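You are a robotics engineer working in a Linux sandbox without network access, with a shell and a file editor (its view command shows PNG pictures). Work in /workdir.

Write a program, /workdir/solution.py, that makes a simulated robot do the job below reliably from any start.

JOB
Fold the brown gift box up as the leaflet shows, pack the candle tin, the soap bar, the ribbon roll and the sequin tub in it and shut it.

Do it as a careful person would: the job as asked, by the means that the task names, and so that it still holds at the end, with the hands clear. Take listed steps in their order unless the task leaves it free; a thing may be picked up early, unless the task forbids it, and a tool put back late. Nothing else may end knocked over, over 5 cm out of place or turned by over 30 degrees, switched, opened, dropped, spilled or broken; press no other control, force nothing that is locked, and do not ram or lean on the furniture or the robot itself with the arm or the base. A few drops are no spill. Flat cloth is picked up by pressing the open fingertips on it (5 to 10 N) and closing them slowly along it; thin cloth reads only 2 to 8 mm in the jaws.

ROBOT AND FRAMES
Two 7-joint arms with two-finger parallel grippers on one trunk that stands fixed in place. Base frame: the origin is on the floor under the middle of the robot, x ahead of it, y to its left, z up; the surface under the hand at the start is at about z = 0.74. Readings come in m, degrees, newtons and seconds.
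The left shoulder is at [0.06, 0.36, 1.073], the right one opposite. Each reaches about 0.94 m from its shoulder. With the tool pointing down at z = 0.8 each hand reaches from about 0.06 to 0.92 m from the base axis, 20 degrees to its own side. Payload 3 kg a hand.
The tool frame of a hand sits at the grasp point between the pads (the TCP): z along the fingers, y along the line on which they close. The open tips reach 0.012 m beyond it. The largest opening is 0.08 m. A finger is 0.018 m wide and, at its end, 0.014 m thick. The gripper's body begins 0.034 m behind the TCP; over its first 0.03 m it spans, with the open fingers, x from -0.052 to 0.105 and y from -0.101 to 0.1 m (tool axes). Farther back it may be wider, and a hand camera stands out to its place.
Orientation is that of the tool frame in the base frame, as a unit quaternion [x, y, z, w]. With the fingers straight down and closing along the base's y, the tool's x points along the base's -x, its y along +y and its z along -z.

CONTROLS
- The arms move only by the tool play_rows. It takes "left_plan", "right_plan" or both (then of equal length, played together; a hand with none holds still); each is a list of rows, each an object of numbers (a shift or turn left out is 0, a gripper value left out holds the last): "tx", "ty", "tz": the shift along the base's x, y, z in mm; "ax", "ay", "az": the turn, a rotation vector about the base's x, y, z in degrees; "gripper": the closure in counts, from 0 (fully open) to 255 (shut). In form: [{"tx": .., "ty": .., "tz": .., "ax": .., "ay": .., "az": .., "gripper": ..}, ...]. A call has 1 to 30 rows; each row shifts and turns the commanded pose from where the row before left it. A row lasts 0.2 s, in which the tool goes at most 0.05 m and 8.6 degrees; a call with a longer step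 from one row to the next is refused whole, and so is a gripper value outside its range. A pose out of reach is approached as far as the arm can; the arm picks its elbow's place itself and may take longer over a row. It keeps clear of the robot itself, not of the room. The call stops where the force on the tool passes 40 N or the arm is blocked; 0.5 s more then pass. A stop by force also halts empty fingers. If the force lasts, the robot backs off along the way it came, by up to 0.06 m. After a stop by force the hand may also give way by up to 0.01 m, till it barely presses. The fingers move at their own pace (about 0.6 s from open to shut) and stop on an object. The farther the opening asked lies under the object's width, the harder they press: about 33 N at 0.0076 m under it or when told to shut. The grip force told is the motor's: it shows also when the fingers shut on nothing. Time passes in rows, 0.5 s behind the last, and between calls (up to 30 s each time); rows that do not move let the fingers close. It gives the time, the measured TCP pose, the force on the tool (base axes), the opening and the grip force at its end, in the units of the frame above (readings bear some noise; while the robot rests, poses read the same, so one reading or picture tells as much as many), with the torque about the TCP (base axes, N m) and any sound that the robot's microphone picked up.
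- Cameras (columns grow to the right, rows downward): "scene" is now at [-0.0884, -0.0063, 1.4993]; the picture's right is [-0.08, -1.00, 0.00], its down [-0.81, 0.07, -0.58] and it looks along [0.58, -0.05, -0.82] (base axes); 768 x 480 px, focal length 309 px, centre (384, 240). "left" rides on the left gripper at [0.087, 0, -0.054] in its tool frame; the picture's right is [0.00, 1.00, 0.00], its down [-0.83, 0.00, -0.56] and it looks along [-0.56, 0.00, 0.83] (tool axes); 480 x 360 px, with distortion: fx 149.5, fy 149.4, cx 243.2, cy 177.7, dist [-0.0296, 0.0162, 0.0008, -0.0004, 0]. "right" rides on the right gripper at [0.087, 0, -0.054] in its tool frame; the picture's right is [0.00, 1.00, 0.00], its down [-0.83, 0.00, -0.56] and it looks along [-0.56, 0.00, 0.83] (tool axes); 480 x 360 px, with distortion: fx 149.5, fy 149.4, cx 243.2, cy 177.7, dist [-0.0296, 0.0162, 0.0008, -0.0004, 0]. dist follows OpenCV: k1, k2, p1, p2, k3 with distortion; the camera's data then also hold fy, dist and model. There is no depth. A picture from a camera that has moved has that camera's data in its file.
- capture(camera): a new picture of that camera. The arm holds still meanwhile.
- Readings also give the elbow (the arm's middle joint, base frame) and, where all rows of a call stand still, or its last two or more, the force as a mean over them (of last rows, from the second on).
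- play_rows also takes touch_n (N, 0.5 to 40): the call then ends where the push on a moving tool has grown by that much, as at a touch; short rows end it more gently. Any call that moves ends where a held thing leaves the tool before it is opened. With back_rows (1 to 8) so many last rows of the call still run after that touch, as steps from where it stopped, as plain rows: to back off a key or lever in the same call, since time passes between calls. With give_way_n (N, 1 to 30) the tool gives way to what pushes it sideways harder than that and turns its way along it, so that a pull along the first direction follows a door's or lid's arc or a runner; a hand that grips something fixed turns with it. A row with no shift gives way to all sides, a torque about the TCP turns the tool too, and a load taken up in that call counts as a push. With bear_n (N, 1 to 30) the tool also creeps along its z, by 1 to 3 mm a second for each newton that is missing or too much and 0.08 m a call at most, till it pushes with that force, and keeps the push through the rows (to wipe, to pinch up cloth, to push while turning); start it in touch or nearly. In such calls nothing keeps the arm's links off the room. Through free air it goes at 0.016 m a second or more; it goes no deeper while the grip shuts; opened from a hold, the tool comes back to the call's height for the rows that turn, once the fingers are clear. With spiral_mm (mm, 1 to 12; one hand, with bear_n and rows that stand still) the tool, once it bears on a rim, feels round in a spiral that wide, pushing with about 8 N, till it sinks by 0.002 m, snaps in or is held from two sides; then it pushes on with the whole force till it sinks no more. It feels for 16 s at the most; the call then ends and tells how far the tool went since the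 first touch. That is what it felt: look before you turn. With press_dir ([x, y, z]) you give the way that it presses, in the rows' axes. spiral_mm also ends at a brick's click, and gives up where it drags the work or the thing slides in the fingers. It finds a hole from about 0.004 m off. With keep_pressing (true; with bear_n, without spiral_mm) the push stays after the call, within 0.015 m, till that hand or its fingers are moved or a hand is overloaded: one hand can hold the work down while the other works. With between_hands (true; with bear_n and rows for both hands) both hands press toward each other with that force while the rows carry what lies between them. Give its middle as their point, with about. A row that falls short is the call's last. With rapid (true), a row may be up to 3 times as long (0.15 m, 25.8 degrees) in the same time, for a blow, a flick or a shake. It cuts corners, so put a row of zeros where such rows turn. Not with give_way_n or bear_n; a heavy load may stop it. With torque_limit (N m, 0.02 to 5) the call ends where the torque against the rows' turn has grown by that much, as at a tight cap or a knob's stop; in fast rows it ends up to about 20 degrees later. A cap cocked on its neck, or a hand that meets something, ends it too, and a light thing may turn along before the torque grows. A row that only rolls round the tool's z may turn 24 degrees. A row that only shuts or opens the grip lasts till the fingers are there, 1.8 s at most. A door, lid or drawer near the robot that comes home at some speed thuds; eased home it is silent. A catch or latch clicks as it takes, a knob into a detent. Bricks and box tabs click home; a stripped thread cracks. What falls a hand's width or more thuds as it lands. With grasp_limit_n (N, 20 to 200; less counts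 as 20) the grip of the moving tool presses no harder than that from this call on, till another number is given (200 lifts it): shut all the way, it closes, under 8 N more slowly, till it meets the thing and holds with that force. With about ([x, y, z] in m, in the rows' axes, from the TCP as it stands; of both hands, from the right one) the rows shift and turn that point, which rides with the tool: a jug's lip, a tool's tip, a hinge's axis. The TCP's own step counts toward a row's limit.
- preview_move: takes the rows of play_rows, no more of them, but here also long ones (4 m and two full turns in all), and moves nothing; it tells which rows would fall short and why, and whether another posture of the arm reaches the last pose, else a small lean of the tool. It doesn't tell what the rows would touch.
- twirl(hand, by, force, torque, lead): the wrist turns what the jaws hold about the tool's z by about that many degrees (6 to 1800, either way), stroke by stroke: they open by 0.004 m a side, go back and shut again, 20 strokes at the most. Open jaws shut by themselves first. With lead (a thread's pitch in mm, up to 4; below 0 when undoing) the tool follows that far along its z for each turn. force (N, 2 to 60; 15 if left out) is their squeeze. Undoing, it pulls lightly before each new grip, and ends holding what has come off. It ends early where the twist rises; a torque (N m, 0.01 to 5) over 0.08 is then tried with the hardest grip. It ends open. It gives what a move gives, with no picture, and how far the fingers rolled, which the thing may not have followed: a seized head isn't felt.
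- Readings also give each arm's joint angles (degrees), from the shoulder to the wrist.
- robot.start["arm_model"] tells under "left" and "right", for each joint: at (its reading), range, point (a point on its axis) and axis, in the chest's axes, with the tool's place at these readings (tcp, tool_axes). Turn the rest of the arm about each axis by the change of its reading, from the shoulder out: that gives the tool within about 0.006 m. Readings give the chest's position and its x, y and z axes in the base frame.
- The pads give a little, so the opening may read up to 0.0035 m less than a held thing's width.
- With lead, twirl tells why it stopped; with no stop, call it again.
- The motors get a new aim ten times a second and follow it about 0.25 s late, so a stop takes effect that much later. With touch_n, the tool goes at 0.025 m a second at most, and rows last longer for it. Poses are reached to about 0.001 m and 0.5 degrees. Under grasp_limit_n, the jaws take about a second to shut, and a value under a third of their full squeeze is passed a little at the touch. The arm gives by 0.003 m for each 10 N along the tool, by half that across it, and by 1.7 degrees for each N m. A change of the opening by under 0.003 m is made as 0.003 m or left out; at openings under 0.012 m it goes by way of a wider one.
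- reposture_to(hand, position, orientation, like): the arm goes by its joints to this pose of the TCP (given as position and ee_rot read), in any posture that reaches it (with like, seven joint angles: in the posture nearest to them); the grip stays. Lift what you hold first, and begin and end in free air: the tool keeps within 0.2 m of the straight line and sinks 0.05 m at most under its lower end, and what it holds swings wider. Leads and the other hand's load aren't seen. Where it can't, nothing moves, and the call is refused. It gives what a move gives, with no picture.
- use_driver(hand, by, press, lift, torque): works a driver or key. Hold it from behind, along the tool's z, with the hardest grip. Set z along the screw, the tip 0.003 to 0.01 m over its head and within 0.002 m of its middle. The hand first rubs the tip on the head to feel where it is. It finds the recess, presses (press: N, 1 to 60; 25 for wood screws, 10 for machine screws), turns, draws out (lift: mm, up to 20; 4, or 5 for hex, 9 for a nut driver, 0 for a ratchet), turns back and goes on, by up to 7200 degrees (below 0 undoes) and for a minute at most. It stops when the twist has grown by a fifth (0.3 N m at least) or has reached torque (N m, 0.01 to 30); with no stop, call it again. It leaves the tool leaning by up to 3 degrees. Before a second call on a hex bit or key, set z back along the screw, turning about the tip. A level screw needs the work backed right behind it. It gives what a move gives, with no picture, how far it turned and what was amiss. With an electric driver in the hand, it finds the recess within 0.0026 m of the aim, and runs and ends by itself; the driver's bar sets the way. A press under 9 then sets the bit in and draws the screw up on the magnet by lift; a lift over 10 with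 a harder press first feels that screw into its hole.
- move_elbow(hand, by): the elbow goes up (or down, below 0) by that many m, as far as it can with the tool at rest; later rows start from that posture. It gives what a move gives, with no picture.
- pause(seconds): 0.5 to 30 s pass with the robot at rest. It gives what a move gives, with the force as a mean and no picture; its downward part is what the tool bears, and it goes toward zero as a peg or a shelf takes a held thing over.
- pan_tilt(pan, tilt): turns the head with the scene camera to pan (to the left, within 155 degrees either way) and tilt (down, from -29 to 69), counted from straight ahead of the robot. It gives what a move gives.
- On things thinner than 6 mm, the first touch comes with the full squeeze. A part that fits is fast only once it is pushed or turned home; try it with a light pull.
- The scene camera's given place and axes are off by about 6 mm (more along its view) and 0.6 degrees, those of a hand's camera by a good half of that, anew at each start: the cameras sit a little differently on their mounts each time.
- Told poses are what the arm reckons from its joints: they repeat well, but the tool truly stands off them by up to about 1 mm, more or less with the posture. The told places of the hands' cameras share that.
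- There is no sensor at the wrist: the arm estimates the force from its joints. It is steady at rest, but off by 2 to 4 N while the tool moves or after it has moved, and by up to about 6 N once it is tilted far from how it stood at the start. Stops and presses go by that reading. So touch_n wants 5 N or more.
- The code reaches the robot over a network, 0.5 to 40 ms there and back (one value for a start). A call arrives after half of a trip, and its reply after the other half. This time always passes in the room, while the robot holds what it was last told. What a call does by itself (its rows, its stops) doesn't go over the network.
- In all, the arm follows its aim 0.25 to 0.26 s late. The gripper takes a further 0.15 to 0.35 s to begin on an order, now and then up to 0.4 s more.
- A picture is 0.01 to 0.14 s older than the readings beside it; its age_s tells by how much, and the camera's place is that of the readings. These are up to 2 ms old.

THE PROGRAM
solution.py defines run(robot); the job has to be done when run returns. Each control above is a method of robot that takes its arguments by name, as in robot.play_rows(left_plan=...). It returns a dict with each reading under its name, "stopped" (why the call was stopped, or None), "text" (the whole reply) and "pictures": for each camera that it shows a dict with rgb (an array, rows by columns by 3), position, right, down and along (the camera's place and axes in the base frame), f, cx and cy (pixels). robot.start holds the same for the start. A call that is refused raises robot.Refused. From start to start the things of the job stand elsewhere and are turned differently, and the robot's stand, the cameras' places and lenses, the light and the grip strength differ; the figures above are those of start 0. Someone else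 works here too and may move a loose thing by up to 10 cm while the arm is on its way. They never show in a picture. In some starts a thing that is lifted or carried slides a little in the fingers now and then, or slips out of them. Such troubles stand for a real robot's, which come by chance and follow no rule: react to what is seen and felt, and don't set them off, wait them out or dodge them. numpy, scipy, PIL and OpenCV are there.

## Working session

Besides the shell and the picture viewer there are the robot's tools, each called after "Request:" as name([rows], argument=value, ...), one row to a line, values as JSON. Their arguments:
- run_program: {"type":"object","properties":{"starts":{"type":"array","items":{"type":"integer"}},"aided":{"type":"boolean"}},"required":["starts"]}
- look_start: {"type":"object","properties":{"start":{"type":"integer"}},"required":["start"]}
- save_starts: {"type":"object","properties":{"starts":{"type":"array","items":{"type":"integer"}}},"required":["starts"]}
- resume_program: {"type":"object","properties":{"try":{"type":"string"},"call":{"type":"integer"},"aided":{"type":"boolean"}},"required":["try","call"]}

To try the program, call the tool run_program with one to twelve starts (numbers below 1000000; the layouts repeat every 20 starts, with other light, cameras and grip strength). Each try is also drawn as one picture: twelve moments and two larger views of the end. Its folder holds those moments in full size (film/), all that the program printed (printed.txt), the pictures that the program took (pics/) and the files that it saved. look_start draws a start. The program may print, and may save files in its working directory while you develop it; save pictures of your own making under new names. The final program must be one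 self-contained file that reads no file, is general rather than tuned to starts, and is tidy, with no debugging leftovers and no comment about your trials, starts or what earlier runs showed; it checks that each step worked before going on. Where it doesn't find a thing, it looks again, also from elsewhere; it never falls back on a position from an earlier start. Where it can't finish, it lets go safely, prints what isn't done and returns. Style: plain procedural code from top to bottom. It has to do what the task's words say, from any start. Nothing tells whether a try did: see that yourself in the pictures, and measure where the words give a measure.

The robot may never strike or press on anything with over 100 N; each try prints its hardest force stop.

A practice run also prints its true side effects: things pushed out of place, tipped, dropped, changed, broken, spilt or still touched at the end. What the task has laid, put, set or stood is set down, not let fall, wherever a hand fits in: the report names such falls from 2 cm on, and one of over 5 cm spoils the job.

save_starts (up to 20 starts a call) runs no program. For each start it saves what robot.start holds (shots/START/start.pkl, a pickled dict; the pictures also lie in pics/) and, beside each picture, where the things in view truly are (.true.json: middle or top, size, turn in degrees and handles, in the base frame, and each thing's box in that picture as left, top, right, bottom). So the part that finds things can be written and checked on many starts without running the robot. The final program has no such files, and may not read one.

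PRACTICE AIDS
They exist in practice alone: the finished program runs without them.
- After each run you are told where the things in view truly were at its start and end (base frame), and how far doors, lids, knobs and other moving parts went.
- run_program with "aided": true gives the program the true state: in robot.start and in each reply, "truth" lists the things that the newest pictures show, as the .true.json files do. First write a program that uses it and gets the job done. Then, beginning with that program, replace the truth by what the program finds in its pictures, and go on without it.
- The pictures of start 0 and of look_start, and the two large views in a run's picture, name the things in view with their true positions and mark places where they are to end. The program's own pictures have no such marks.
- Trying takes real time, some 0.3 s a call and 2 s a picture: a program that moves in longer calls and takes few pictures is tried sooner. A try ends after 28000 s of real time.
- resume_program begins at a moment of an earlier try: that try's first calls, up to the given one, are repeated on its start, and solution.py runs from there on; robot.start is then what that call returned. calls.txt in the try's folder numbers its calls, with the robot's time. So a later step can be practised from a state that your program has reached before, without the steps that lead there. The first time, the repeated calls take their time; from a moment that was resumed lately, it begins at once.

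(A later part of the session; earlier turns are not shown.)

```bash
cd /workdir && sed -n 330,680p dev/main.py
```

```text
    eye, axes = lens(picture)
    return (points[(border > 0) & (points[..., 0] > state["edge"] + 8)][::3] - eye) @ axes


def edge_misses(picture, rays, pose):
    eye, axes = lens(picture)
    rays = rays @ axes.T
    return outside(eye + rays * (TABLE - eye[2]) / rays[:, 2:], eye, pose, state["bodies"].values())


def search_box(pictures, middle, half, yaws):
    """The rough pose at which the box covers the most card next to the table, and the least table."""
    step, size = 4, 420
    points, patch = grid(middle, half + size, step), grid(middle, size, step)
    views = []
    for picture in pictures:
        tints = tints_at(picture, points)
        table = like(tints, 0, 0.11)
        views.append((lens(picture)[0], np.float32(like(tints, CARD_TINT, 0.13) & beside(table, 3, 9)) - table))
    found = []
    for yaw in yaws:
        score = 0
        for eye, view in views:
            covered = outside(patch, eye, (*middle[:2], yaw), state["bodies"].values()) < 0
            score += cv2.matchTemplate(view, np.float32(covered), cv2.TM_CCORR)
        found.append((score.max(), *grid(middle, half, step).reshape(-1, 3)[score.argmax(), :2], yaw))
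    return np.array(max(found)[1:])


def fit_box(pictures, pose, cameras=()):
    """Fit the pose, and the mounts of the cameras named, to the card's edges; also counts the points that fit."""
    edges = [(picture, card_edges(picture, pose)) for picture in pictures]

    def misses(values):
        state["mount"].update(zip(cameras, values[3:].reshape(-1, 6)))
        seen = [edge_misses(picture, rays, values[:3]) * 250 / np.linalg.norm(rays, axis=1) for picture, rays in edges]
        return np.concatenate([*seen, (values[:3] - pose) / 20, values[3:] / 10])

    values = np.concatenate([pose, np.zeros(6 * len(cameras))])
    for within in (14, 6, 3):
        edges = [(picture, rays[abs(edge_misses(picture, rays, values[:3])) < within]) for picture, rays in edges]
        values = least_squares(misses, values, loss="cauchy", f_scale=within / 4, xtol=1e-5).x
    return values[:3], np.sum(abs(misses(values)) < 1.5)


def track_box(pictures, reach=120):
    """The box's pose, found anew within reach of where it was; None if it explains too little of the card seen."""
    old = state["box"]
    near, near_count = fit_box(pictures, old)
    far, far_count = fit_box(pictures, search_box(pictures, old, reach, old[2] + np.arange(-30, 31, 3)))
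    seen = sum(len(card_edges(picture, old)) for picture in pictures)
    if max(near_count, far_count) < max(100, seen * (0.35 if "sides" in state["bodies"] else 0.2)):
        return None
    return far if far_count > 1.4 * near_count else near


def off_by(points, pose):
    """How far these points of the box lie, at the most, from where this other pose puts them."""
    return np.linalg.norm(placed(points, state["box"]) - placed(points, pose), axis=-1).max()


def card_share(picture, points):
    """The share of these points of the box in whose direction the picture shows card, lit or in deep shade."""
    tints = tints_at(picture, placed([points], state["box"]))
    return like(np.nan_to_num(tints - CARD_TINT), (0.05, -0.09), 0.23).mean()


def spot_item(pictures, name):
    """Note the pose of the patch of the item's colour that fits its outline best; tells whether one fits."""
    item = ITEMS[name]
    body = item.get("coloured", item["body"])
    found = [(np.inf,)]
    for picture in pictures:
        eye = lens(picture)[0]
        points = grid(eye, 1.6 * (eye[2] - TABLE), 1)
        mask = beside(like(tints_at(picture, points), item["tint"], item["within"]), 3, 3)
        count, patches = cv2.connectedComponents(cv2.dilate(mask, np.ones([item.get("label", 9)] * 2)))
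        for patch in range(1, count):
            inside = points[(patches == patch) & (mask > 0)]
            if 600 < len(inside) < 12000:
                rim = rim_of(inside)
                middle, (length, width), yaw = cv2.minAreaRect(np.float32(rim))
                guess = [*middle, yaw + 90 * (width > length), 0]
                fit = least_squares(lambda v: outside(rim, eye, v, [body]) - v[3], guess, max_nfev=20)
                found.append((fit.fun.std() + abs(fit.x[3]) / 4, *fit.x[:3]))
    misfit, *pose = min(found)
    if misfit < 5:
        state["items"][name] = np.array(pose)
    return misfit < 5


def table_edge(pictures):
    """How far ahead the table begins: the line before the box on which the pictures turn pink most often."""
    points = grid((state["box"][0] - 450, 0), 450, 2)
    steps = 0
    for picture in pictures:
        off_pink = np.linalg.norm(tints_at(picture, points), axis=-1)
        steps += np.sum((off_pink[:-4] > 0.16) & (off_pink[4:] < 0.11), axis=1)
    return points[2 + np.convolve(steps, np.ones(3), "same").argmax(), 0, 0]


def map_table(pictures):
    """Note the table's spots with room round them, and those of the leaflet behind the box."""
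    points = grid((650, 0), 750, 3)
    table = np.any([beside(like(tints_at(picture, points), 0, 0.13), 3, 3) for picture in pictures], axis=0)
    table |= outside(points, OVERHEAD, state["box"], PANELS.values()) < 0
    table = cv2.morphologyEx(np.uint8(table & (points[..., 0] > state["edge"])), cv2.MORPH_CLOSE, np.ones((41, 41)))
    spots = points[::3, ::3, :2]
    state["roomy"] = spots[cv2.erode(table, np.ones((41, 41)))[::3, ::3] > 0]
    state["tall"] = spots[(table[::3, ::3] == 0) & (spots[..., 0] > state["edge"] + 300) & (abs(spots[..., 1]) < 550)]


def look_down(robot, middle, spread, height=275, roll=0):
    """Pictures from both hands, held to the left and right of a spot."""
    middle = np.clip([middle[0], middle[1], 0], (400, -150, 0), (720, 150, 0))
    move_both(robot, {hand: over_to(hand, above(hand, middle + spread * out, height, roll), height)
                      for hand, out in OUTWARD.items()})
    return [capture(robot, hand) for hand in BASES]


def survey(robot):
    """Find the flat box, learn from it how the hands' cameras sit, and find the table and the items."""
    yaws = range(-90, 270, 4)
    pose = search_box([capture(robot, "scene")], (550, 0), 400, yaws)
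    high = look_down(robot, placed((-30, 80, 0), pose), 270 - 30 * state["tries"])
    scene = capture(robot, "scene")
    pose, count = fit_box(high[:1], search_box([*high, scene], (550, 0), 400, yaws))
    if count < 250:
        return False
    middle = placed((0, 80, 0), pose)
    low = look_down(robot, middle, 160, 140, -60) + look_down(robot, middle, 130, 130, 90)
    state["box"], count = fit_box(high + low, pose, list(BASES))
    state["hands"] = ("right", "left") if cos(pose[2]) > 0 else ("left", "right")
    state["edge"] = table_edge(high + low)
    map_table([*high, scene])
    for name in ITEMS:
        spot_item(high, name)
    return count > 2600


def search_item(robot, name):
    for ahead, spread in ((110, 300), (180, 450), (150, 150), (260, 320)):
        if spot_item(look_down(robot, (state["edge"] + ahead, 0), spread), name):
            return
    raise Trouble(f"the {name} is not to be seen")


def stand_by(robot):
    """Look at the box from over both of its ends; gives the hand at its front and the one at its lid."""
    front, back = state["hands"]
    stops = {front: at((0, -170, 130), -Y, 80), back: at((20, 300, 150), Y, 80)}
    for hand in higher_first():
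        aim = state["aim"][hand]
        move(robot, hand, [raised(aim, 110), (stops[hand][0] + 70 * OUTWARD[hand], aim[1], 80)], grasp_limit_n=200)
    move_both(robot, {hand: [stop] for hand, stop in stops.items()})
    for hand in BASES:
        set_elbow(robot, hand)
    pose = track_box([capture(robot, hand) for hand in BASES])
    if pose is None:
        pose = track_box(look_down(robot, state["box"], 270 - 30 * state["tries"]), 300)
    if pose is None:
        raise Trouble("the box is not to be seen")
    state["box"] = pose
    return front, back


def hold_box(robot, hand, *spot, force=27, height=90, **details):
    """Press on a spot of the box, given as for at(), and make sure that the box has stayed in place."""
    stop = at(*spot, **details)
    hold(robot, hand, stop, force / 3, height)
    missing = force - state["reading"][hand + "_force"][2]
    move(robot, hand, [pressed(hand, stop, force / 3 + min(missing / 2.5, 6))], speed=25)
    pose = track_box([capture(robot, other) for other in BASES if other != hand])
    if pose is not None and off_by(TRAY, pose) > 25:
        raise Trouble("the box has moved")


# Carrying the items

def in_box(name):
    return outside(state["items"][name], OVERHEAD, state["box"], [TRAY]) < 0


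def room_for(name, stop):
    """The room that a hand at this stop has from the other things, as far as it matters."""
    place, axes, _ = stop
    low = [rim_of(placed(ITEMS[other]["body"], pose)) for other, pose in state["items"].items() if other != name]
    if "tray" in state["bodies"]:
        low += [rim_of(placed(body, state["box"])) for body in (TRAY, PANELS["lid"])]
    fingers = place + np.outer((-1, 1), axes[:, 1]) * (ITEMS[name]["width"] / 2 + 16)
    body = place + np.array([(105, 0), (-52, 0), (25, 102), (25, -102), (-25, 102), (-25, -102)]) @ axes[:, :2].T
    return min(cdist(fingers[:, :2], np.vstack(low)).min() - 14, cdist(body[:, :2], state["tall"]).min(initial=12))


def is_under(robot, hand, name, within):
    """Find the item anew, from elsewhere if need be; tells whether it lies under the hand."""
    if not spot_item([capture(robot, hand)], name):
        search_item(robot, name)
        return False
    return math.dist(state["items"][name][:2], state["aim"][hand][0][:2]) < within


def grip(robot, hand, name):
    """Settle over the item by the hand's camera and take it; tells whether it is in the jaws."""
    width = ITEMS[name]["width"]

    def dip(stop):
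        return max(abs(stop[1][2, 1]) * (stop[2] / 2 + FINGER) - 4, 0)

    def over_item(height):
        pose = state["items"][name]
        rolls = [(45 - OUTWARD[hand][1] * pose[2]) % 180 - 45] if name == "soap bar" else (90, 60, 120, 30, 0, -30)
        stops = [in_reach(hand, above(hand, pose, height, roll, width + 18)) for roll in rolls]
        best = max(stops, key=lambda stop: room_for(name, stop) - dip(stop))
        return shifted(best, dip(best) * Z)

    for _ in range(5):
        move(robot, hand, over_to(hand, (*over_item(75)[:2], 80), 130))
        if (is_under(robot, hand, name, 8) and move(robot, hand, [over_item(75), over_item(32)], speed=120)
                and is_under(robot, hand, name, 5)):
            return (move(robot, hand, [over_item(32), over_item(8.5 + CARD * in_box(name))], touch_n=8)
                    and abs(set_jaws(robot, hand, 0, grasp_limit_n=20) - width) < 6)
    return False


def set_down(robot, hand, stop):
    move(robot, hand, [shifted(stop, 14 * Z)], speed=100)
    move(robot, hand, [stop], speed=10, touch_n=6)
    set_jaws(robot, hand, opening(hand) + 8)
    rise(robot, hand, 90)


def carry(robot, hand, name, goal, height):
    """Bring the item to the goal stop, with the TCP that high on the way; tells whether it is seen there."""
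    if grip(robot, hand, name):
        lifted = raised(state["aim"][hand], height)
        drawn_back = shifted(lifted, min(0, state["edge"] + 260 - lifted[0][0]) * X)
        if move(robot, hand, [lifted, drawn_back, raised(goal, height)], speed=150) and opening(hand) > 15:
            set_down(robot, hand, goal)
            set_jaws(robot, hand, 80)
            state["items"][name][:2] = goal[0][:2]
            return is_under(robot, hand, name, 12)
        state["items"][name][:2] = measured(hand)[0][:2]
    let_go(robot, hand)
    return False


def let_go(robot, hand):
    """Put down what the hand may still hold, open it and lift it clear."""
    place, axes, gap = state["aim"][hand]
    laden = gap == 0 and opening(hand) > 30
    if laden:
        move(robot, hand, [(np.array([place[0], place[1], TABLE + 20]), axes, 0)], touch_n=6)
    set_jaws(robot, hand, opening(hand) + (10 if laden else 40), grasp_limit_n=200)
    rise(robot, hand, 130)


def hand_for(name):
    """The nearer hand; in the box the farther one, whose camera has no wall in its way."""
    return "left" if (state["items"][name][1] > state["box"][1]) != in_box(name) else "right"


def work_pose():
    """Square to the table, well clear of the leaflet, with the near flaps past the table's edge."""
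    x = state["edge"] + np.interp(state["edge"], (240, 340, 450, 540), (120, 112, 112, 101))
    lid_side = np.sign(cos(state["box"][2]))
    return np.array([x, lid_side * np.interp(x, (400, 640), (0, -62)), 90 - 90 * lid_side])


def clear_of_work(spots):
    """How far spots lie outside what the box and the hands sweep."""
    start, goal = state["box"], work_pose()
    along = (spots[:, 1] - goal[1]) * cos(goal[2])
    swept = [outside(spots, OVERHEAD, pose, PANELS.values()) - 55 for pose in np.linspace(start, goal, 6)]
    return np.min([np.maximum(along - 495, -350 - along), *swept], axis=0)


def put_aside(robot, name):
    for other in ITEMS:
        if other not in state["items"]:
            search_item(robot, other)
    place = state["items"][name][None, :2]
    if clear_of_work(place)[0] > 0:
        return True
    hand, spots = hand_for(name), state["roomy"]
    reach = cdist(spots, [BASES[hand][:2]])[:, 0]
    apart = cdist(spots, [pose[:2] for other, pose in state["items"].items() if other != name]).min(axis=1)
    spots = spots[(clear_of_work(spots) > 12) & (apart > 100) & (reach > 330) & (reach < 740)]
    spots = spots[cdist(spots, state["tall"]).min(axis=1, initial=999) > 130]
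    if not len(spots):
        raise Trouble(f"there is no room for the {name}")
    return carry(robot, hand, name, above(hand, spots[cdist(spots, place).argmin()], 8, 90, 0), 56)


def pack(robot, name):
    front, _ = stand_by(robot)
    hand = hand_for(name)
    rows = (-30, 38) if hand == front else (38, -30)
    slot = next((x, y) for y in rows for x in (34, -38) if (x, y) not in state["slots"])
    goal = at((*slot, CARD + 8.3), -Y if hand == front else Y, 0)
    done = carry(robot, hand, name, goal, 92 if hand == front else 125) and stand_by(robot) and in_box(name)
    if done:
        state["slots"].append(slot)
    return done


# Folding

def slide_box(robot):
    """Stand by, with the box slid to the work pose under one fingertip of each hand; it lags a little at each go."""
    spots = [(50, -20, CARD), (50, 250, CARD)] if "sides" in state["bodies"] else [(0, 32, CARD), (0, 300, CARD)]
    for _ in range(4):
        hands = stand_by(robot)
        start, goal = state["box"], work_pose()
        if np.all(abs(start - goal + 4 * X) < (9, 12, 1.8)):
            return hands
        for hand, spot in zip(hands, spots):
            hold(robot, hand, at(spot, -X, 0), sink=3, height=80)
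        poses = np.linspace(start, goal, int(math.dist(start[:2], goal[:2]) / 6 + abs(start[2] - goal[2])) + 2)
        # Halfway, the box is in view however far it has come along.
        state["box"] = (start + goal) / 2
        move_both(robot, {hand: [pressed(hand, at(spot, -X, 0, pose=pose), 3) for pose in poses]
                          for hand, spot in zip(hands, spots)})
    raise Trouble("the box does not slide")


def lift_edge(robot, hand, arc, out, first, overhangs=False):
    """Push a fingertip against the cut edge of a flap and raise it by friction; gives how far off the edge lay.

    On the table, a short lift to the arc's stop number first leaves the edge high enough for a sure one.
    """
    out = frame_of(state["box"])[1] @ out
    start = arc[0]
    move(robot, hand, over_to(hand, shifted(start, 8 * out + 6 * Z)))
    move(robot, hand, [shifted(start, 8 * out - (9 if overhangs else 2.5) * Z)], speed=12)
    level = ((measured(hand)[0] - start[0])[2] - 0.6) * Z
    depth = 3.3 if overhangs else 5
    for count in (first, len(arc))[overhangs:]:
        asked = -3
        for _ in range(5):
            move(robot, hand, [shifted(start, level + asked * out)], speed=25)
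            found = (measured(hand)[0] - start[0]) @ out
            if found - asked > 0.7 * depth:
                break
            asked = max(found - 1.1 * depth, -20)
        pushes = np.interp(range(len(arc)), (first, len(arc)), (depth, 2))
        way = [shifted(stop, level + (found - push) * out) for stop, push in zip(arc[:count], pushes)]
        move(robot, hand, way + way[-1:] * 3)
        if count < len(arc):
            clear = shifted(start, level + (found + 5) * out)
            move(robot, hand, way[:1:-1] + [raised(clear, way[2][0][2] - TABLE), shifted(clear, 3 * Z)], speed=50)
```

```bash
cd /workdir && sed -n 680,995p dev/main.py
```

```text
            move(robot, hand, way[:1:-1] + [raised(clear, way[2][0][2] - TABLE), shifted(clear, 3 * Z)], speed=50)
            move(robot, hand, [shifted(clear, -Z)], speed=10)
    return np.clip(found + 1, -5, 5) * out


def pinch(robot, hand, point, camera, lean=0):
    """Close the jaws lightly where a flap should stand, which also sets it upright; tells whether it is there."""
    move(robot, hand, over_to(hand, at(point, camera, 56, leaning(camera, lean)), 80))
    found = set_jaws(robot, hand, 0, grasp_limit_n=20)
    set_jaws(robot, hand, 40, grasp_limit_n=200)
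    rise(robot, hand, 80)
    return 1.5 < found < 6


def crease(robot, hand, hinge, out, length, camera, final, lean=0, overhangs=False):
    """Lift a flat flap by its edge and bend it over, so far that it springs back to upright."""
    hinge = np.array([*hinge, 0.0])

    def corner(reach, height, angle):
        fingers = leaning(camera, np.interp(angle, (10, 90), (lean / 3, lean))) + np.interp(angle, (20, 90), (0.03, -0.15)) * out
        return at(hinge + reach * out + height * Z, camera, 0, fingers, -FINGER, out, 9)

    def stands():
        return pinch(robot, hand, hinge - 10 * camera + (length - 16) * Z, camera, lean)

    offset = 0
    if state["tries"] and stands():
        move(robot, hand, over_to(hand, corner(36, length - 12, 75)))
    else:
        offset = lift_edge(robot, hand, [corner(length * cos(a), length * sin(a), a) for a in range(0, 61, 4)], out, 7, overhangs)
    way = [corner(length * cos(a) + CARD / 2, length * sin(a) - 10, a) for a in (75, 90)]
    way += [corner((length - 10) * cos(a) + CARD / 2 * sin(a), (length - 10) * sin(a) + CARD / 2 * (1 - cos(a)), a)
            for a in np.linspace(105, final, 4)]
    way = [shifted(stop, offset) for stop in way]
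    move(robot, hand, way + way[-1:] * 30, speed=50)
    bent = (measured(hand)[0] - way[-1][0])[2] < 7
    move(robot, hand, way[-2:-5:-1] + [corner(8, length - 10, 105), corner(8, 68, 105)], speed=80)
    upright, pose = stands(), state["box"]
    stand_by(robot)
    return bent and upright and off_by(hinge, pose) < 7


def fold_side(robot, sx):
    front, back = slide_box(robot)
    hold_box(robot, back, (-sx * 25, 70, CARD), -X, 80)
    state["bodies"].pop("sides", None)
    return crease(robot, front, (sx * 96.5, -78), sx * X, 53.5, -Y, 166, 10, sx < 0)


def turn_ear(robot, hand, sx):
    """Turn a front ear between the jaws; a push would tip the loose side in and jam the ear on the card below."""
    fingers = leaning(sx * X, 7)

    def on_ear(angle, gap):
        ray = Rotation.from_rotvec(sx * angle * fingers, degrees=True).apply(-Y)
        return at((sx * 96.5, -88, CARD / 2) - 32 * fingers + 34 * ray, ray, gap, fingers)

    move(robot, hand, over_to(hand, on_ear(-25, 56)))
    if 1.5 < set_jaws(robot, hand, 0, grasp_limit_n=20) < 6:
        move(robot, hand, [on_ear(angle, 0) for angle in [*range(-20, 101, 6), *[100] * 15, 90, 80, 70, 60]])
    set_jaws(robot, hand, 30, grasp_limit_n=200)


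def push_ear(robot, hand, sx, sy, first, final):
    """Push an ear round, so far that it springs back to square."""
    hinge = np.array([sx * 100, sy * 88.0, 36.0])
    out, along = sx * X, sy * Y

    def push(angle):
        ray = along * cos(angle) - out * sin(angle)
        normal = out * cos(angle) + along * sin(angle)
        return at(hinge + 42 * ray + normal * (CARD / 2 + FINGER * abs(normal[0]) + 9 * abs(normal[1])), along, 0)

    move(robot, hand, over_to(hand, push(first)))
    move(robot, hand, [push(a) for a in np.linspace(first, final, 14)] + [push(final)] * 15, speed=60)
    move(robot, hand, [push(120), push(100), push(70), raised(push(70), 90)], speed=100)


def fold_front_ears(robot):
    front, back = slide_box(robot)
    hold_box(robot, back, (0, 145, CARD), -X, 80)
    for sx in (1, -1):
        turn_ear(robot, front, sx)
        push_ear(robot, front, sx, -1, 15, 158)
    sides = [pinch(robot, front, (sx * 96, -55, 38), -Y) for sx in (-1, 1)]
    return all(sides + [pinch(robot, front, (sx * 62, -89.7, 38), -X) for sx in (1, -1)])


def roll_front_wall(robot):
    """Raise the front wall, roll its inner half over the ears and press the tabs home.

    The inner half is curled before the wall is upright, since a wall pushed past upright levers the ears into its way.
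    """
    def face(wall, curl, reach):
        angles = np.array([wall, wall + curl / 2, wall + curl, wall + curl - 90])
        lengths = np.array([53.1, 7.1, reach, CARD / 2])
        return np.array([0, -91.8 - lengths @ cos(angles), CARD / 2 + lengths @ sin(angles)])

    def push(wall, curl, reach, lean):
        return at(face(wall, curl, reach), -X, 56, leaning(-Y, lean), 28 + FINGER, Y)

    def squeeze(x, wall, curl, reach, lean, slack=0):
        point = face(wall, curl, reach) + x * X
        gap = ((point[1] + 93.2) * sin(wall) + point[2] * cos(wall)) / sin(wall + lean) + slack
        return at(point, -X, gap, leaning(-Y, lean), gap / 2, Y)

    front, back = slide_box(robot)
    hold_box(robot, back, (-56, 105, CARD), -X, 80)
    state["bodies"].pop("front wall", None)
    arc = [push(a, a, 51, -2) for a in np.linspace(0, 19, 12)]
    arc += [push(*stage) for stage in np.linspace((19, 19, 51, -2), (30, 32, 51, -8), 9)[1:]]
    lift_edge(robot, front, arc, -Y, 12)
    for stage in ((30, 42, 50, -20), (30, 60, 47, -22), (33, 82, 45, -22), (40, 102, 43, -12), (53, 102, 43, 2)):
        move(robot, front, [push(*stage)], speed=50)
    for stage in ((65, 98, 31, 20, 17), (73, 96, 30, 36, 17), (87, 84, 28, 32)):
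        move(robot, front, [squeeze(0, *stage)] * 3, speed=30)
    for stage in ((87, 84, 28, 32), (87, 98, 28, 27), (86, 110, 29, 24), (86, 120, 31, 20), (86, 130, 34, 15),
                  (87, 140, 38, 10), (87, 148, 42, 5), (88, 155, 46, 0)):
        move(robot, front, [squeeze(32, *stage)] * 3, speed=30)
    if not any(seat_tabs(robot, front) for _ in range(4)):
        return False
    state["bodies"]["tray"] = TRAY
    return True


def seat_tabs(robot, hand):
    """Squeeze the doubled wall, rising so that its tabs ride over the floor; tells whether both click home.

    They meet their slots only while the wall is squeezed. The palm presses them in.
    """
    def press(y, sink, gap):
        move(robot, hand, [pressed(hand, at((32, y, 10), -X, gap), sink)] * 5, speed=10)

    move(robot, hand, [at((32, -94.5 + gap / 2, 22 - gap / 3), -X, gap) for gap in np.repeat((28, 24, 20, 16, 12), 2)], speed=30)
    if 7 < set_jaws(robot, hand, 0, grasp_limit_n=20) < 12:
        for stage in ((-91, -7, 13), (-91, 1, 13), (-88.5, 1, 0), (-88.5, 8, 0)):
            press(*stage)
        press(-88.5, 8 + np.clip((27 - state["reading"][hand + "_force"][2]) / 2.2, 0, 8), 0)
        press(-88.5, 9, 18)
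    move(robot, hand, [at((32, -86, 20), -X, 32)] * 4, speed=30, grasp_limit_n=200)
    return state["clicks"] >= 2


def fold_back_ears(robot):
    front, back = slide_box(robot)
    hold_box(robot, front, (0, -88.3, 56), -Y, 70, leaning(-Y, 8), ahead=5, force=16)
    for sx in (1, -1):
        push_ear(robot, back, sx, 1, -65, 155)
    return all([pinch(robot, back, (sx * 58, 87.5, 36), -X) for sx in (-1, 1)])


def fold_near_wing(robot):
    front, back = slide_box(robot)
    hold_box(robot, back, (22, 294, CARD), Y, 80, leaning(Y, 30), ahead=9)
    return crease(robot, front, (-92, 198), -X, 45, -Y, 164, 10, True)


def fold_far_wing(robot):
    front, back = slide_box(robot)
    hold_box(robot, front, (0, 194, CARD), -X, 80, leaning(Y, 3), 54, Y)
    state["bodies"].pop("wings", None)
    return crease(robot, back, (92, 288), X, 45, Y, 164, 20)


def fold_flap(robot):
    front, back = slide_box(robot)
    hold_box(robot, front, (0, 194, CARD), -X, 80, leaning(Y, 3), 54, Y)
    state["bodies"].pop("flap", None)
    return crease(robot, back, (56, 317.2), Y, 45.5, -X, 135)


# The back wall and the lid

# The way of the hand behind the lid: back wall, lid, distance from the lid's crease, lean, roll, opening.
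LID_WAY = np.array([(5, 0, 162, 45, 0, 0), (20, 2, 159, 55, 0, 0), (45, 10, 156, 55, 0, 0), (62, 14, 152, 45, 0, 0),
                    (90, 18, 135, 35, 90, 0), (90, 45, 95, 35, 90, 80), (90, 58, 62, 35, 90, 80), (90, 64, 64, 40, 90, 80)])


def lid_point(x, wall, lid, along, inward):
    angles = np.array([wall, wall + lid, wall + lid + 90])
    lengths = np.array([53, along, inward])
    return np.array([x, 91.4 + lengths @ cos(angles), CARD / 2 + lengths @ sin(angles)])


def lid_push(wall, lid, along, lean, roll, gap):
    point = lid_point(0, wall, lid, along, -CARD / 2 - 8 * abs(sin(wall + lid + lean)))
    return at(point, -Y * cos(roll) - X * sin(roll), gap, leaning(Y, lean), (gap + FINGER) / 2 * sin(roll), -Y)


def lid_way(first, last):
    stages = np.linspace(first, last, int(abs(last - first) * 6) + 1)
    return [lid_push(*(np.interp(stage, range(len(LID_WAY)), column) for column in LID_WAY.T)) for stage in stages]


def straddle(lid, behind=0):
    """One finger on the lid and the other behind the back wall."""
    return lid_push(90, lid, (87 * cos(104 - lid) - behind - 1) / sin(lid), 104 - lid, 90, 80)


def hold_wall(robot, hand, spot, gap):
    """Hold a wall down from a hand that leans out of the lid's way."""
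    hold_box(robot, hand, spot, Y, gap, leaning(-Y, 60), ahead=-9, force=14, height=110)


def behind_lid():
    return shifted(lid_way(0, 0)[0], 55 * frame_of(state["box"])[1] @ Y)


def open_lid(robot, hand):
    """Press the lid back, out of the way of the hands."""
    way = [at(lid_point(0, wall, 0, 52 - wall / 10, CARD / 2 + 3), -X, 0, leaning(-Y, 0.6 * wall)) for wall in range(70, -1, -10)]
    move(robot, hand, over_to(hand, way[0], 260))
    move(robot, hand, way + way[-1:] * 12 + way[:-5:-1], speed=80)


def raise_back_wall(robot):
    """Lift the lid by a wing till a hand fits under it, push the back wall upright, and open the lid for packing."""
    def on_wing(wall, gap):
        return at(lid_point(sx * 92, wall, wall / 5, 125, 24), Y, gap, leaning(Y, 20 - wall))

    front, back = stand_by(robot)
    sx = 1 if state["box"][0] < 520 else -1
    hold_wall(robot, front, (sx * 96.5, -52, 52.5), 0)
    move(robot, back, over_to(back, on_wing(0, 30)))
    if not 1.5 < set_jaws(robot, back, 0, grasp_limit_n=20) < 6:
        return False
    state["bodies"] = {"tray": TRAY}
    move(robot, back, [on_wing(wall, 0) for wall in [*range(5, 56, 5), *[55] * 10, 45, 35, 22]], speed=100)
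    set_jaws(robot, back, 30, grasp_limit_n=200)
    move(robot, back, over_to(back, behind_lid(), 200))
    move(robot, back, lid_way(0, 0) * 3 + lid_way(0, 4) + lid_way(4, 4) * 5, speed=100)
    upright = card_share(capture(robot, front), [lid_point(x, 90, 18, 45, 0) for x in range(-80, 81, 10)]) > 0.8
    move(robot, back, lid_way(4, 0.5) + [behind_lid()], speed=100)
    open_lid(robot, back)
    return upright


def lid_is_shut(robot):
    """From the front, the lid's round label lies level over the box; from behind, no card stands over the front wall."""
    front, back = (capture(robot, hand) for hand in stand_by(robot))
    bare = card_share(front, [(x, y, 56) for x in (-20, 0, 20) for y in range(-30, 41, 10)])
    ajar = card_share(back, [(x, -80, 66) for x in range(-60, 61, 10)])
    return bare < 0.1 and ajar < 0.3


def shut_lid(robot):
    """Swing the lid over, bend its flap in behind the front wall with the other hand, and lay it home."""
    def tuck(*spots):
        move(robot, front, [at((0, y, z), Y, 70, leaning(-Y, 60), ahead=-9) for y, z in spots], speed=35)

    front, back = stand_by(robot)
    hold_wall(robot, front, (0, -91.5, 55), 70)
    move(robot, back, over_to(back, behind_lid(), 200), grasp_limit_n=200)
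    move(robot, back, lid_way(0, 0) * 3 + lid_way(0, 7), speed=100)
    move(robot, back, [straddle(64)], speed=30)
    tuck((-90, 59), (-130, 62), (-130, 76))
    move(robot, back, [straddle(72)], speed=60)
    tuck((-112, 72), (-99, 63), (-86, 60))
    move(robot, back, [straddle(lid) for lid in np.arange(72.5, 78.1, 0.5)])
    tuck((-110, 62))
    move(robot, back, [straddle(lid) for lid in range(79, 94)] + [straddle(93)] * 15)
    move(robot, back, [straddle(88, 5), straddle(80, 5)], speed=40)
    move(robot, back, [raised(straddle(80, 15), 170)])
    return lid_is_shut(robot)


# The job

STEPS = [
    ("find the box", survey),
    *((f"make room by the {name}", put_aside, name) for name in ITEMS),
    ("slide the box square", slide_box),
    ("fold the far side up", fold_side, 1),
    ("fold the near side up", fold_side, -1),
    ("fold the front ears in", fold_front_ears),
    ("fold the front wall up and roll it over", roll_front_wall),
    ("fold the back ears in", fold_back_ears),
    ("fold the near wing in", fold_near_wing),
    ("fold the far wing in", fold_far_wing),
    ("fold the flap in", fold_flap),
    ("fold the back wall up", raise_back_wall),
    *((f"pack the {name}", pack, name) for name in ITEMS),
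    ("shut the lid", shut_lid),
]


def attempt(robot, step, *details):
    """Do a step, up to five times, till its check passes; gives None, or else why it failed."""
    for tries in range(5):
        state.update(tries=tries, jolts=0)
        try:
            if step(robot, *details):
                return None
            reason = "its check failed"
        except (Trouble, robot.Refused) as trouble:
            reason = str(trouble)
        for hand in higher_first():
            aim_as_measured(BASES)
            with contextlib.suppress(Trouble, robot.Refused):
                let_go(robot, hand)
    return reason


def run(robot):
    state.update(reading=robot.start, clicks=0, edge=0, pink={}, mount={}, items={}, slots=[], bodies=dict(PANELS))
    state["aim"] = {hand: (*measured(hand), opening(hand)) for hand in BASES}
    for number, (words, *step) in enumerate(STEPS):
        reason = attempt(robot, *step)
        if reason:
            print(f"Could not {words}: {reason}. Not done:", "; ".join(rest[0] for rest in STEPS[number:]))
            return
    print("The box is folded, packed and shut.")
```

```bash
cd /workdir && cp dev/main.py solution.py && cp dev/main.py dev/old/v084.py && python3 -m py_compile solution.py && grep -nE "truth|open\(|pickle|imwrite|\.save" solution.py
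```

```text
(no output)
```

Request:
run_program(starts=[120,128,131,132,133,134,135,136,137,138,139,121])

```text
start 120: the program ran to its end; ended at 967 s after 536 calls; force stops 1, the hardest at 41 N; side effects: none; picture: runs/084_start120/film.png
truly, at the start (base frame, m): brown gift box middle [0.424, -0.176, 0.741], turned 0.0 degrees; candle tin middle [0.391, -0.443, 0.753], turned -52.0 degrees; brown gift box inside top [0.424, -0.175, 0.743], turned 0.0 degrees; soap bar middle [0.513, -0.528, 0.752], turned -93.0 degrees; ribbon roll middle [0.441, 0.303, 0.75], turned -176.0 degrees; sequin tub middle [0.361, 0.258, 0.752], turned 78.0 degrees; brown gift box inner wall middle [0.423, -0.354, 0.741], turned to -0.0 degrees (shut 90.0, open 0.0); brown gift box wall top middle [0.423, -0.324, 0.741], turned to -0.0 degrees (shut 90.0, open 0.0); brown gift box front wall middle [0.423, -0.294, 0.741], turned to -0.0 degrees (shut 90.0, open 0.0); brown gift box left front ear middle [0.3, -0.293, 0.741], turned to -0.0 degrees (shut 90.0, open 0.0); brown gift box right front ear middle [0.546, -0.294, 0.741], turned to -0.0 degrees (shut 90.0, open 0.0); gift box leaflet middle [0.727, -0.123, 0.873], turned -94.0 degrees; brown gift box left side middle [0.301, -0.176, 0.741], turned to 0.0 degrees (shut 90.0, open 0.0); brown gift box right lid wing middle [0.538, 0.058, 0.741], turned to 0.0 degrees (shut 90.0, open 0.0); brown gift box right back ear middle [0.548, -0.059, 0.741], turned to 0.0 degrees (shut 90.0, open 0.0); brown gift box right side middle [0.547, -0.177, 0.741], turned to 0.0 degrees (shut 90.0, open 0.0)
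truly, at the end (base frame, m): brown gift box wall top middle [0.353, -0.102, 0.795], turned to 89.8 degrees (shut 90.0, open 0.0); brown gift box front wall middle [0.353, -0.106, 0.768], turned to 89.5 degrees (shut 90.0, open 0.0); brown gift box inner wall middle [0.353, -0.098, 0.768], turned to 89.4 degrees (shut 90.0, open 0.0); brown gift box lid flap middle [0.353, -0.094, 0.771], turned to 87.0 degrees (shut 90.0, open 0.0); brown gift box lid middle [0.348, -0.007, 0.794], turned to 92.7 degrees (shut 90.0, open 0.0); brown gift box left lid wing middle [0.256, -0.015, 0.773], turned to 89.1 degrees (shut 90.0, open 0.0); brown gift box left side middle [0.252, -0.019, 0.768], turned to 90.0 degrees (shut 90.0, open 0.0); brown gift box right side middle [0.445, -0.009, 0.768], turned to 91.3 degrees (shut 90.0, open 0.0); brown gift box back wall middle [0.344, 0.079, 0.768], turned to 87.6 degrees (shut 90.0, open 0.0); gift box leaflet middle [0.727, -0.123, 0.873], turned -94.0 degrees
truly, parts that move: brown gift box inner wall turns from 90 (shut) to 0 (open) degrees: -0 at the start, -0 to 109.2 on the way, 89.4 at the end; brown gift box wall top turns from 90 (shut) to 0 (open) degrees: -0 at the start, -0 to 97.4 on the way, 89.8 at the end; brown gift box front wall turns from 90 (shut) to 0 (open) degrees: -0 at the start, -0 to 89.9 on the way, 89.5 at the end; brown gift box left front ear turns from 90 (shut) to 0 (open) degrees: -0 at the start, -70.9 to 153.7 on the way, 89.6 at the end; brown gift box right front ear turns from 90 (shut) to 0 (open) degrees: -0 at the start, -70.9 to 156.5 on the way, 89.6 at the end; brown gift box left side turns from 90 (shut) to 0 (open) degrees: 0 at the start, 0 to 158.6 on the way, 90 at the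 end; brown gift box right lid wing turns from 90 (shut) to 0 (open) degrees: 0 at the start, 0 to 161.7 on the way, 90 at the end; brown gift box right back ear turns from 90 (shut) to 0 (open) degrees: 0 at the start, -70.8 to 159.3 on the way, 89.6 at the end
The box is folded, packed and shut.

start 128: the program ran to its end; ended at 938 s after 522 calls; force stops 0; side effects: none; picture: runs/084_start128/film.png
truly, at the start (base frame, m): brown gift box middle [0.542, -0.087, 0.741], turned -1.0 degrees; candle tin middle [0.615, -0.406, 0.753], turned -20.0 degrees; brown gift box inside top [0.542, -0.085, 0.743], turned -1.0 degrees; soap bar middle [0.544, -0.508, 0.752], turned -123.0 degrees; ribbon roll middle [0.587, 0.372, 0.75], turned 12.0 degrees; sequin tub middle [0.688, 0.34, 0.752], turned -95.0 degrees; brown gift box right lid wing middle [0.659, 0.146, 0.741], turned to 0.0 degrees (shut 90.0, open 0.0); brown gift box lid middle [0.546, 0.144, 0.741], turned to 0.0 degrees (shut 90.0, open 0.0); brown gift box right back ear middle [0.667, 0.029, 0.741], turned to 0.0 degrees (shut 90.0, open 0.0); brown gift box inner wall middle [0.54, -0.264, 0.741], turned to -0.0 degrees (shut 90.0, open 0.0); brown gift box lid flap middle [0.548, 0.253, 0.741], turned to 0.0 degrees (shut 90.0, open 0.0); brown gift box wall top middle [0.54, -0.235, 0.741], turned to -0.0 degrees (shut 90.0, open 0.0); brown gift box back wall middle [0.544, 0.031, 0.741], turned to -0.0 degrees (shut 90.0, open 0.0); brown gift box front wall middle [0.541, -0.205, 0.741], turned to -0.0 degrees (shut 90.0, open 0.0); brown gift box left front ear middle [0.418, -0.202, 0.741], turned to -0.0 degrees (shut 90.0, open 0.0); brown gift box right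 front ear middle [0.664, -0.206, 0.741], turned to -0.0 degrees (shut 90.0, open 0.0)
truly, at the end (base frame, m): brown gift box wall top middle [0.491, -0.128, 0.795], turned to 88.3 degrees (shut 90.0, open 0.0); brown gift box front wall middle [0.491, -0.132, 0.768], turned to 89.5 degrees (shut 90.0, open 0.0); brown gift box inner wall middle [0.491, -0.124, 0.769], turned to 90.9 degrees (shut 90.0, open 0.0); brown gift box lid middle [0.49, -0.033, 0.793], turned to 93.6 degrees (shut 90.0, open 0.0); brown gift box right side middle [0.586, -0.038, 0.768], turned to 90.0 degrees (shut 90.0, open 0.0); brown gift box left lid wing middle [0.397, -0.037, 0.772], turned to 89.6 degrees (shut 90.0, open 0.0); brown gift box left side middle [0.393, -0.041, 0.768], turned to 90.0 degrees (shut 90.0, open 0.0); brown gift box back wall middle [0.488, 0.053, 0.768], turned to 87.7 degrees (shut 90.0, open 0.0)
truly, parts that move: brown gift box right lid wing turns from 90 (shut) to 0 (open) degrees: 0 at the start, 0 to 161.6 on the way, 90 at the end; brown gift box lid turns from 90 (shut) to 0 (open) degrees: 0 at the start, -1.2 to 93.6 on the way, 93.6 at the end; brown gift box right back ear turns from 90 (shut) to 0 (open) degrees: 0 at the start, -68 to 159.3 on the way, 89.5 at the end; brown gift box inner wall turns from 90 (shut) to 0 (open) degrees: -0 at the start, -0 to 108.9 on the way, 90.9 at the end; brown gift box lid flap turns from 90 (shut) to 0 (open) degrees: 0 at the start, 0 to 134.9 on the way, 86.2 at the end; brown gift box wall top turns from 90 (shut) to 0 (open) degrees: -0 at the start, -0 to 97.3 on the way, 88.3 at the end; brown gift box back wall turns from 90 (shut) to 0 (open) degrees: -0 at the start, -0.2 to 90.5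 on the way, 87.7 at the end; brown gift box front wall turns from 90 (shut) to 0 (open) degrees: -0 at the start, -0 to 89.9 on the way, 89.5 at the end
The box is folded, packed and shut.

start 131: the program ran to its end; ended at 945 s after 524 calls; force stops 0; side effects: none; picture: runs/084_start131/film.png
truly, at the start (base frame, m): brown gift box middle [0.521, -0.112, 0.741], turned 32.0 degrees; candle tin middle [0.46, -0.518, 0.753], turned 157.0 degrees; brown gift box inside top [0.52, -0.11, 0.743], turned 32.0 degrees; soap bar middle [0.676, -0.455, 0.752], turned 164.0 degrees; ribbon roll middle [0.44, 0.31, 0.75], turned -109.0 degrees; sequin tub middle [0.671, 0.215, 0.752], turned 10.0 degrees; brown gift box right back ear middle [0.563, 0.053, 0.741], turned to 0.0 degrees (shut 90.0, open 0.0); brown gift box right lid wing middle [0.492, 0.147, 0.741], turned to 0.0 degrees (shut 90.0, open 0.0); brown gift box back wall middle [0.458, -0.011, 0.741], turned to -0.0 degrees (shut 90.0, open 0.0); brown gift box lid middle [0.398, 0.084, 0.741], turned to -0.0 degrees (shut 90.0, open 0.0); brown gift box left front ear middle [0.479, -0.277, 0.741], turned to -0.0 degrees (shut 90.0, open 0.0); brown gift box right side middle [0.625, -0.047, 0.741], turned to 0.0 degrees (shut 90.0, open 0.0); brown gift box wall top middle [0.599, -0.237, 0.741], turned to -0.0 degrees (shut 90.0, open 0.0); brown gift box inner wall middle [0.615, -0.262, 0.741], turned to -0.0 degrees (shut 90.0, open 0.0); brown gift box front wall middle [0.583, -0.212, 0.741], turned to -0.0 degrees (shut 90.0, open 0.0); brown gift box left side middle [0.416, -0.177, 0.741], turned to 0.0 degrees (shut 90.0, open 0.0)
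truly, at the end (base frame, m): brown gift box wall top middle [0.445, -0.11, 0.795], turned to 89.1 degrees (shut 90.0, open 0.0); brown gift box front wall middle [0.445, -0.113, 0.768], turned to 89.5 degrees (shut 90.0, open 0.0); brown gift box inner wall middle [0.445, -0.106, 0.769], turned to 90.1 degrees (shut 90.0, open 0.0); brown gift box lid flap middle [0.444, -0.101, 0.77], turned to 86.6 degrees (shut 90.0, open 0.0); brown gift box lid middle [0.443, -0.014, 0.793], turned to 93.2 degrees (shut 90.0, open 0.0); brown gift box left lid wing middle [0.351, -0.019, 0.772], turned to 89.8 degrees (shut 90.0, open 0.0); brown gift box right side middle [0.539, -0.02, 0.768], turned to 90.4 degrees (shut 90.0, open 0.0); brown gift box left side middle [0.347, -0.023, 0.768], turned to 90.5 degrees (shut 90.0, open 0.0); brown gift box back wall middle [0.441, 0.071, 0.768], turned to 87.7 degrees (shut 90.0, open 0.0); gift box leaflet middle [0.879, -0.179, 0.873], turned -103.0 degrees
truly, parts that move: brown gift box right back ear turns from 90 (shut) to 0 (open) degrees: 0 at the start, -68.9 to 159.2 on the way, 89.5 at the end; brown gift box right lid wing turns from 90 (shut) to 0 (open) degrees: 0 at the start, 0 to 160.6 on the way, 90.1 at the end; brown gift box back wall turns from 90 (shut) to 0 (open) degrees: -0 at the start, -0.7 to 90.5 on the way, 87.7 at the end; brown gift box lid turns from 90 (shut) to 0 (open) degrees: -0 at the start, -1.2 to 93.2 on the way, 93.2 at the end; brown gift box left front ear turns from 90 (shut) to 0 (open) degrees: -0 at the start, -69.2 to 157.9 on the way, 89.6 at the end; brown gift box right side turns from 90 (shut) to 0 (open) degrees: 0 at the start, 0 to 158 on the way, 90.4 at the end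; brown gift box wall top turns from 90 (shut) to 0 (open) degrees: -0 at the start, -0 to 97.4 on the way, 89.1 at the end; brown gift box inner wall turns from 90 (shut) to 0 (open) degrees: -0 at the start, -0 to 109.1 on the way, 90.1 at the end
The box is folded, packed and shut.

start 132: the program ran to its end; ended at 983 s after 545 calls; force stops 2, the hardest at 40 N; side effects: none; picture: runs/084_start132/film.png
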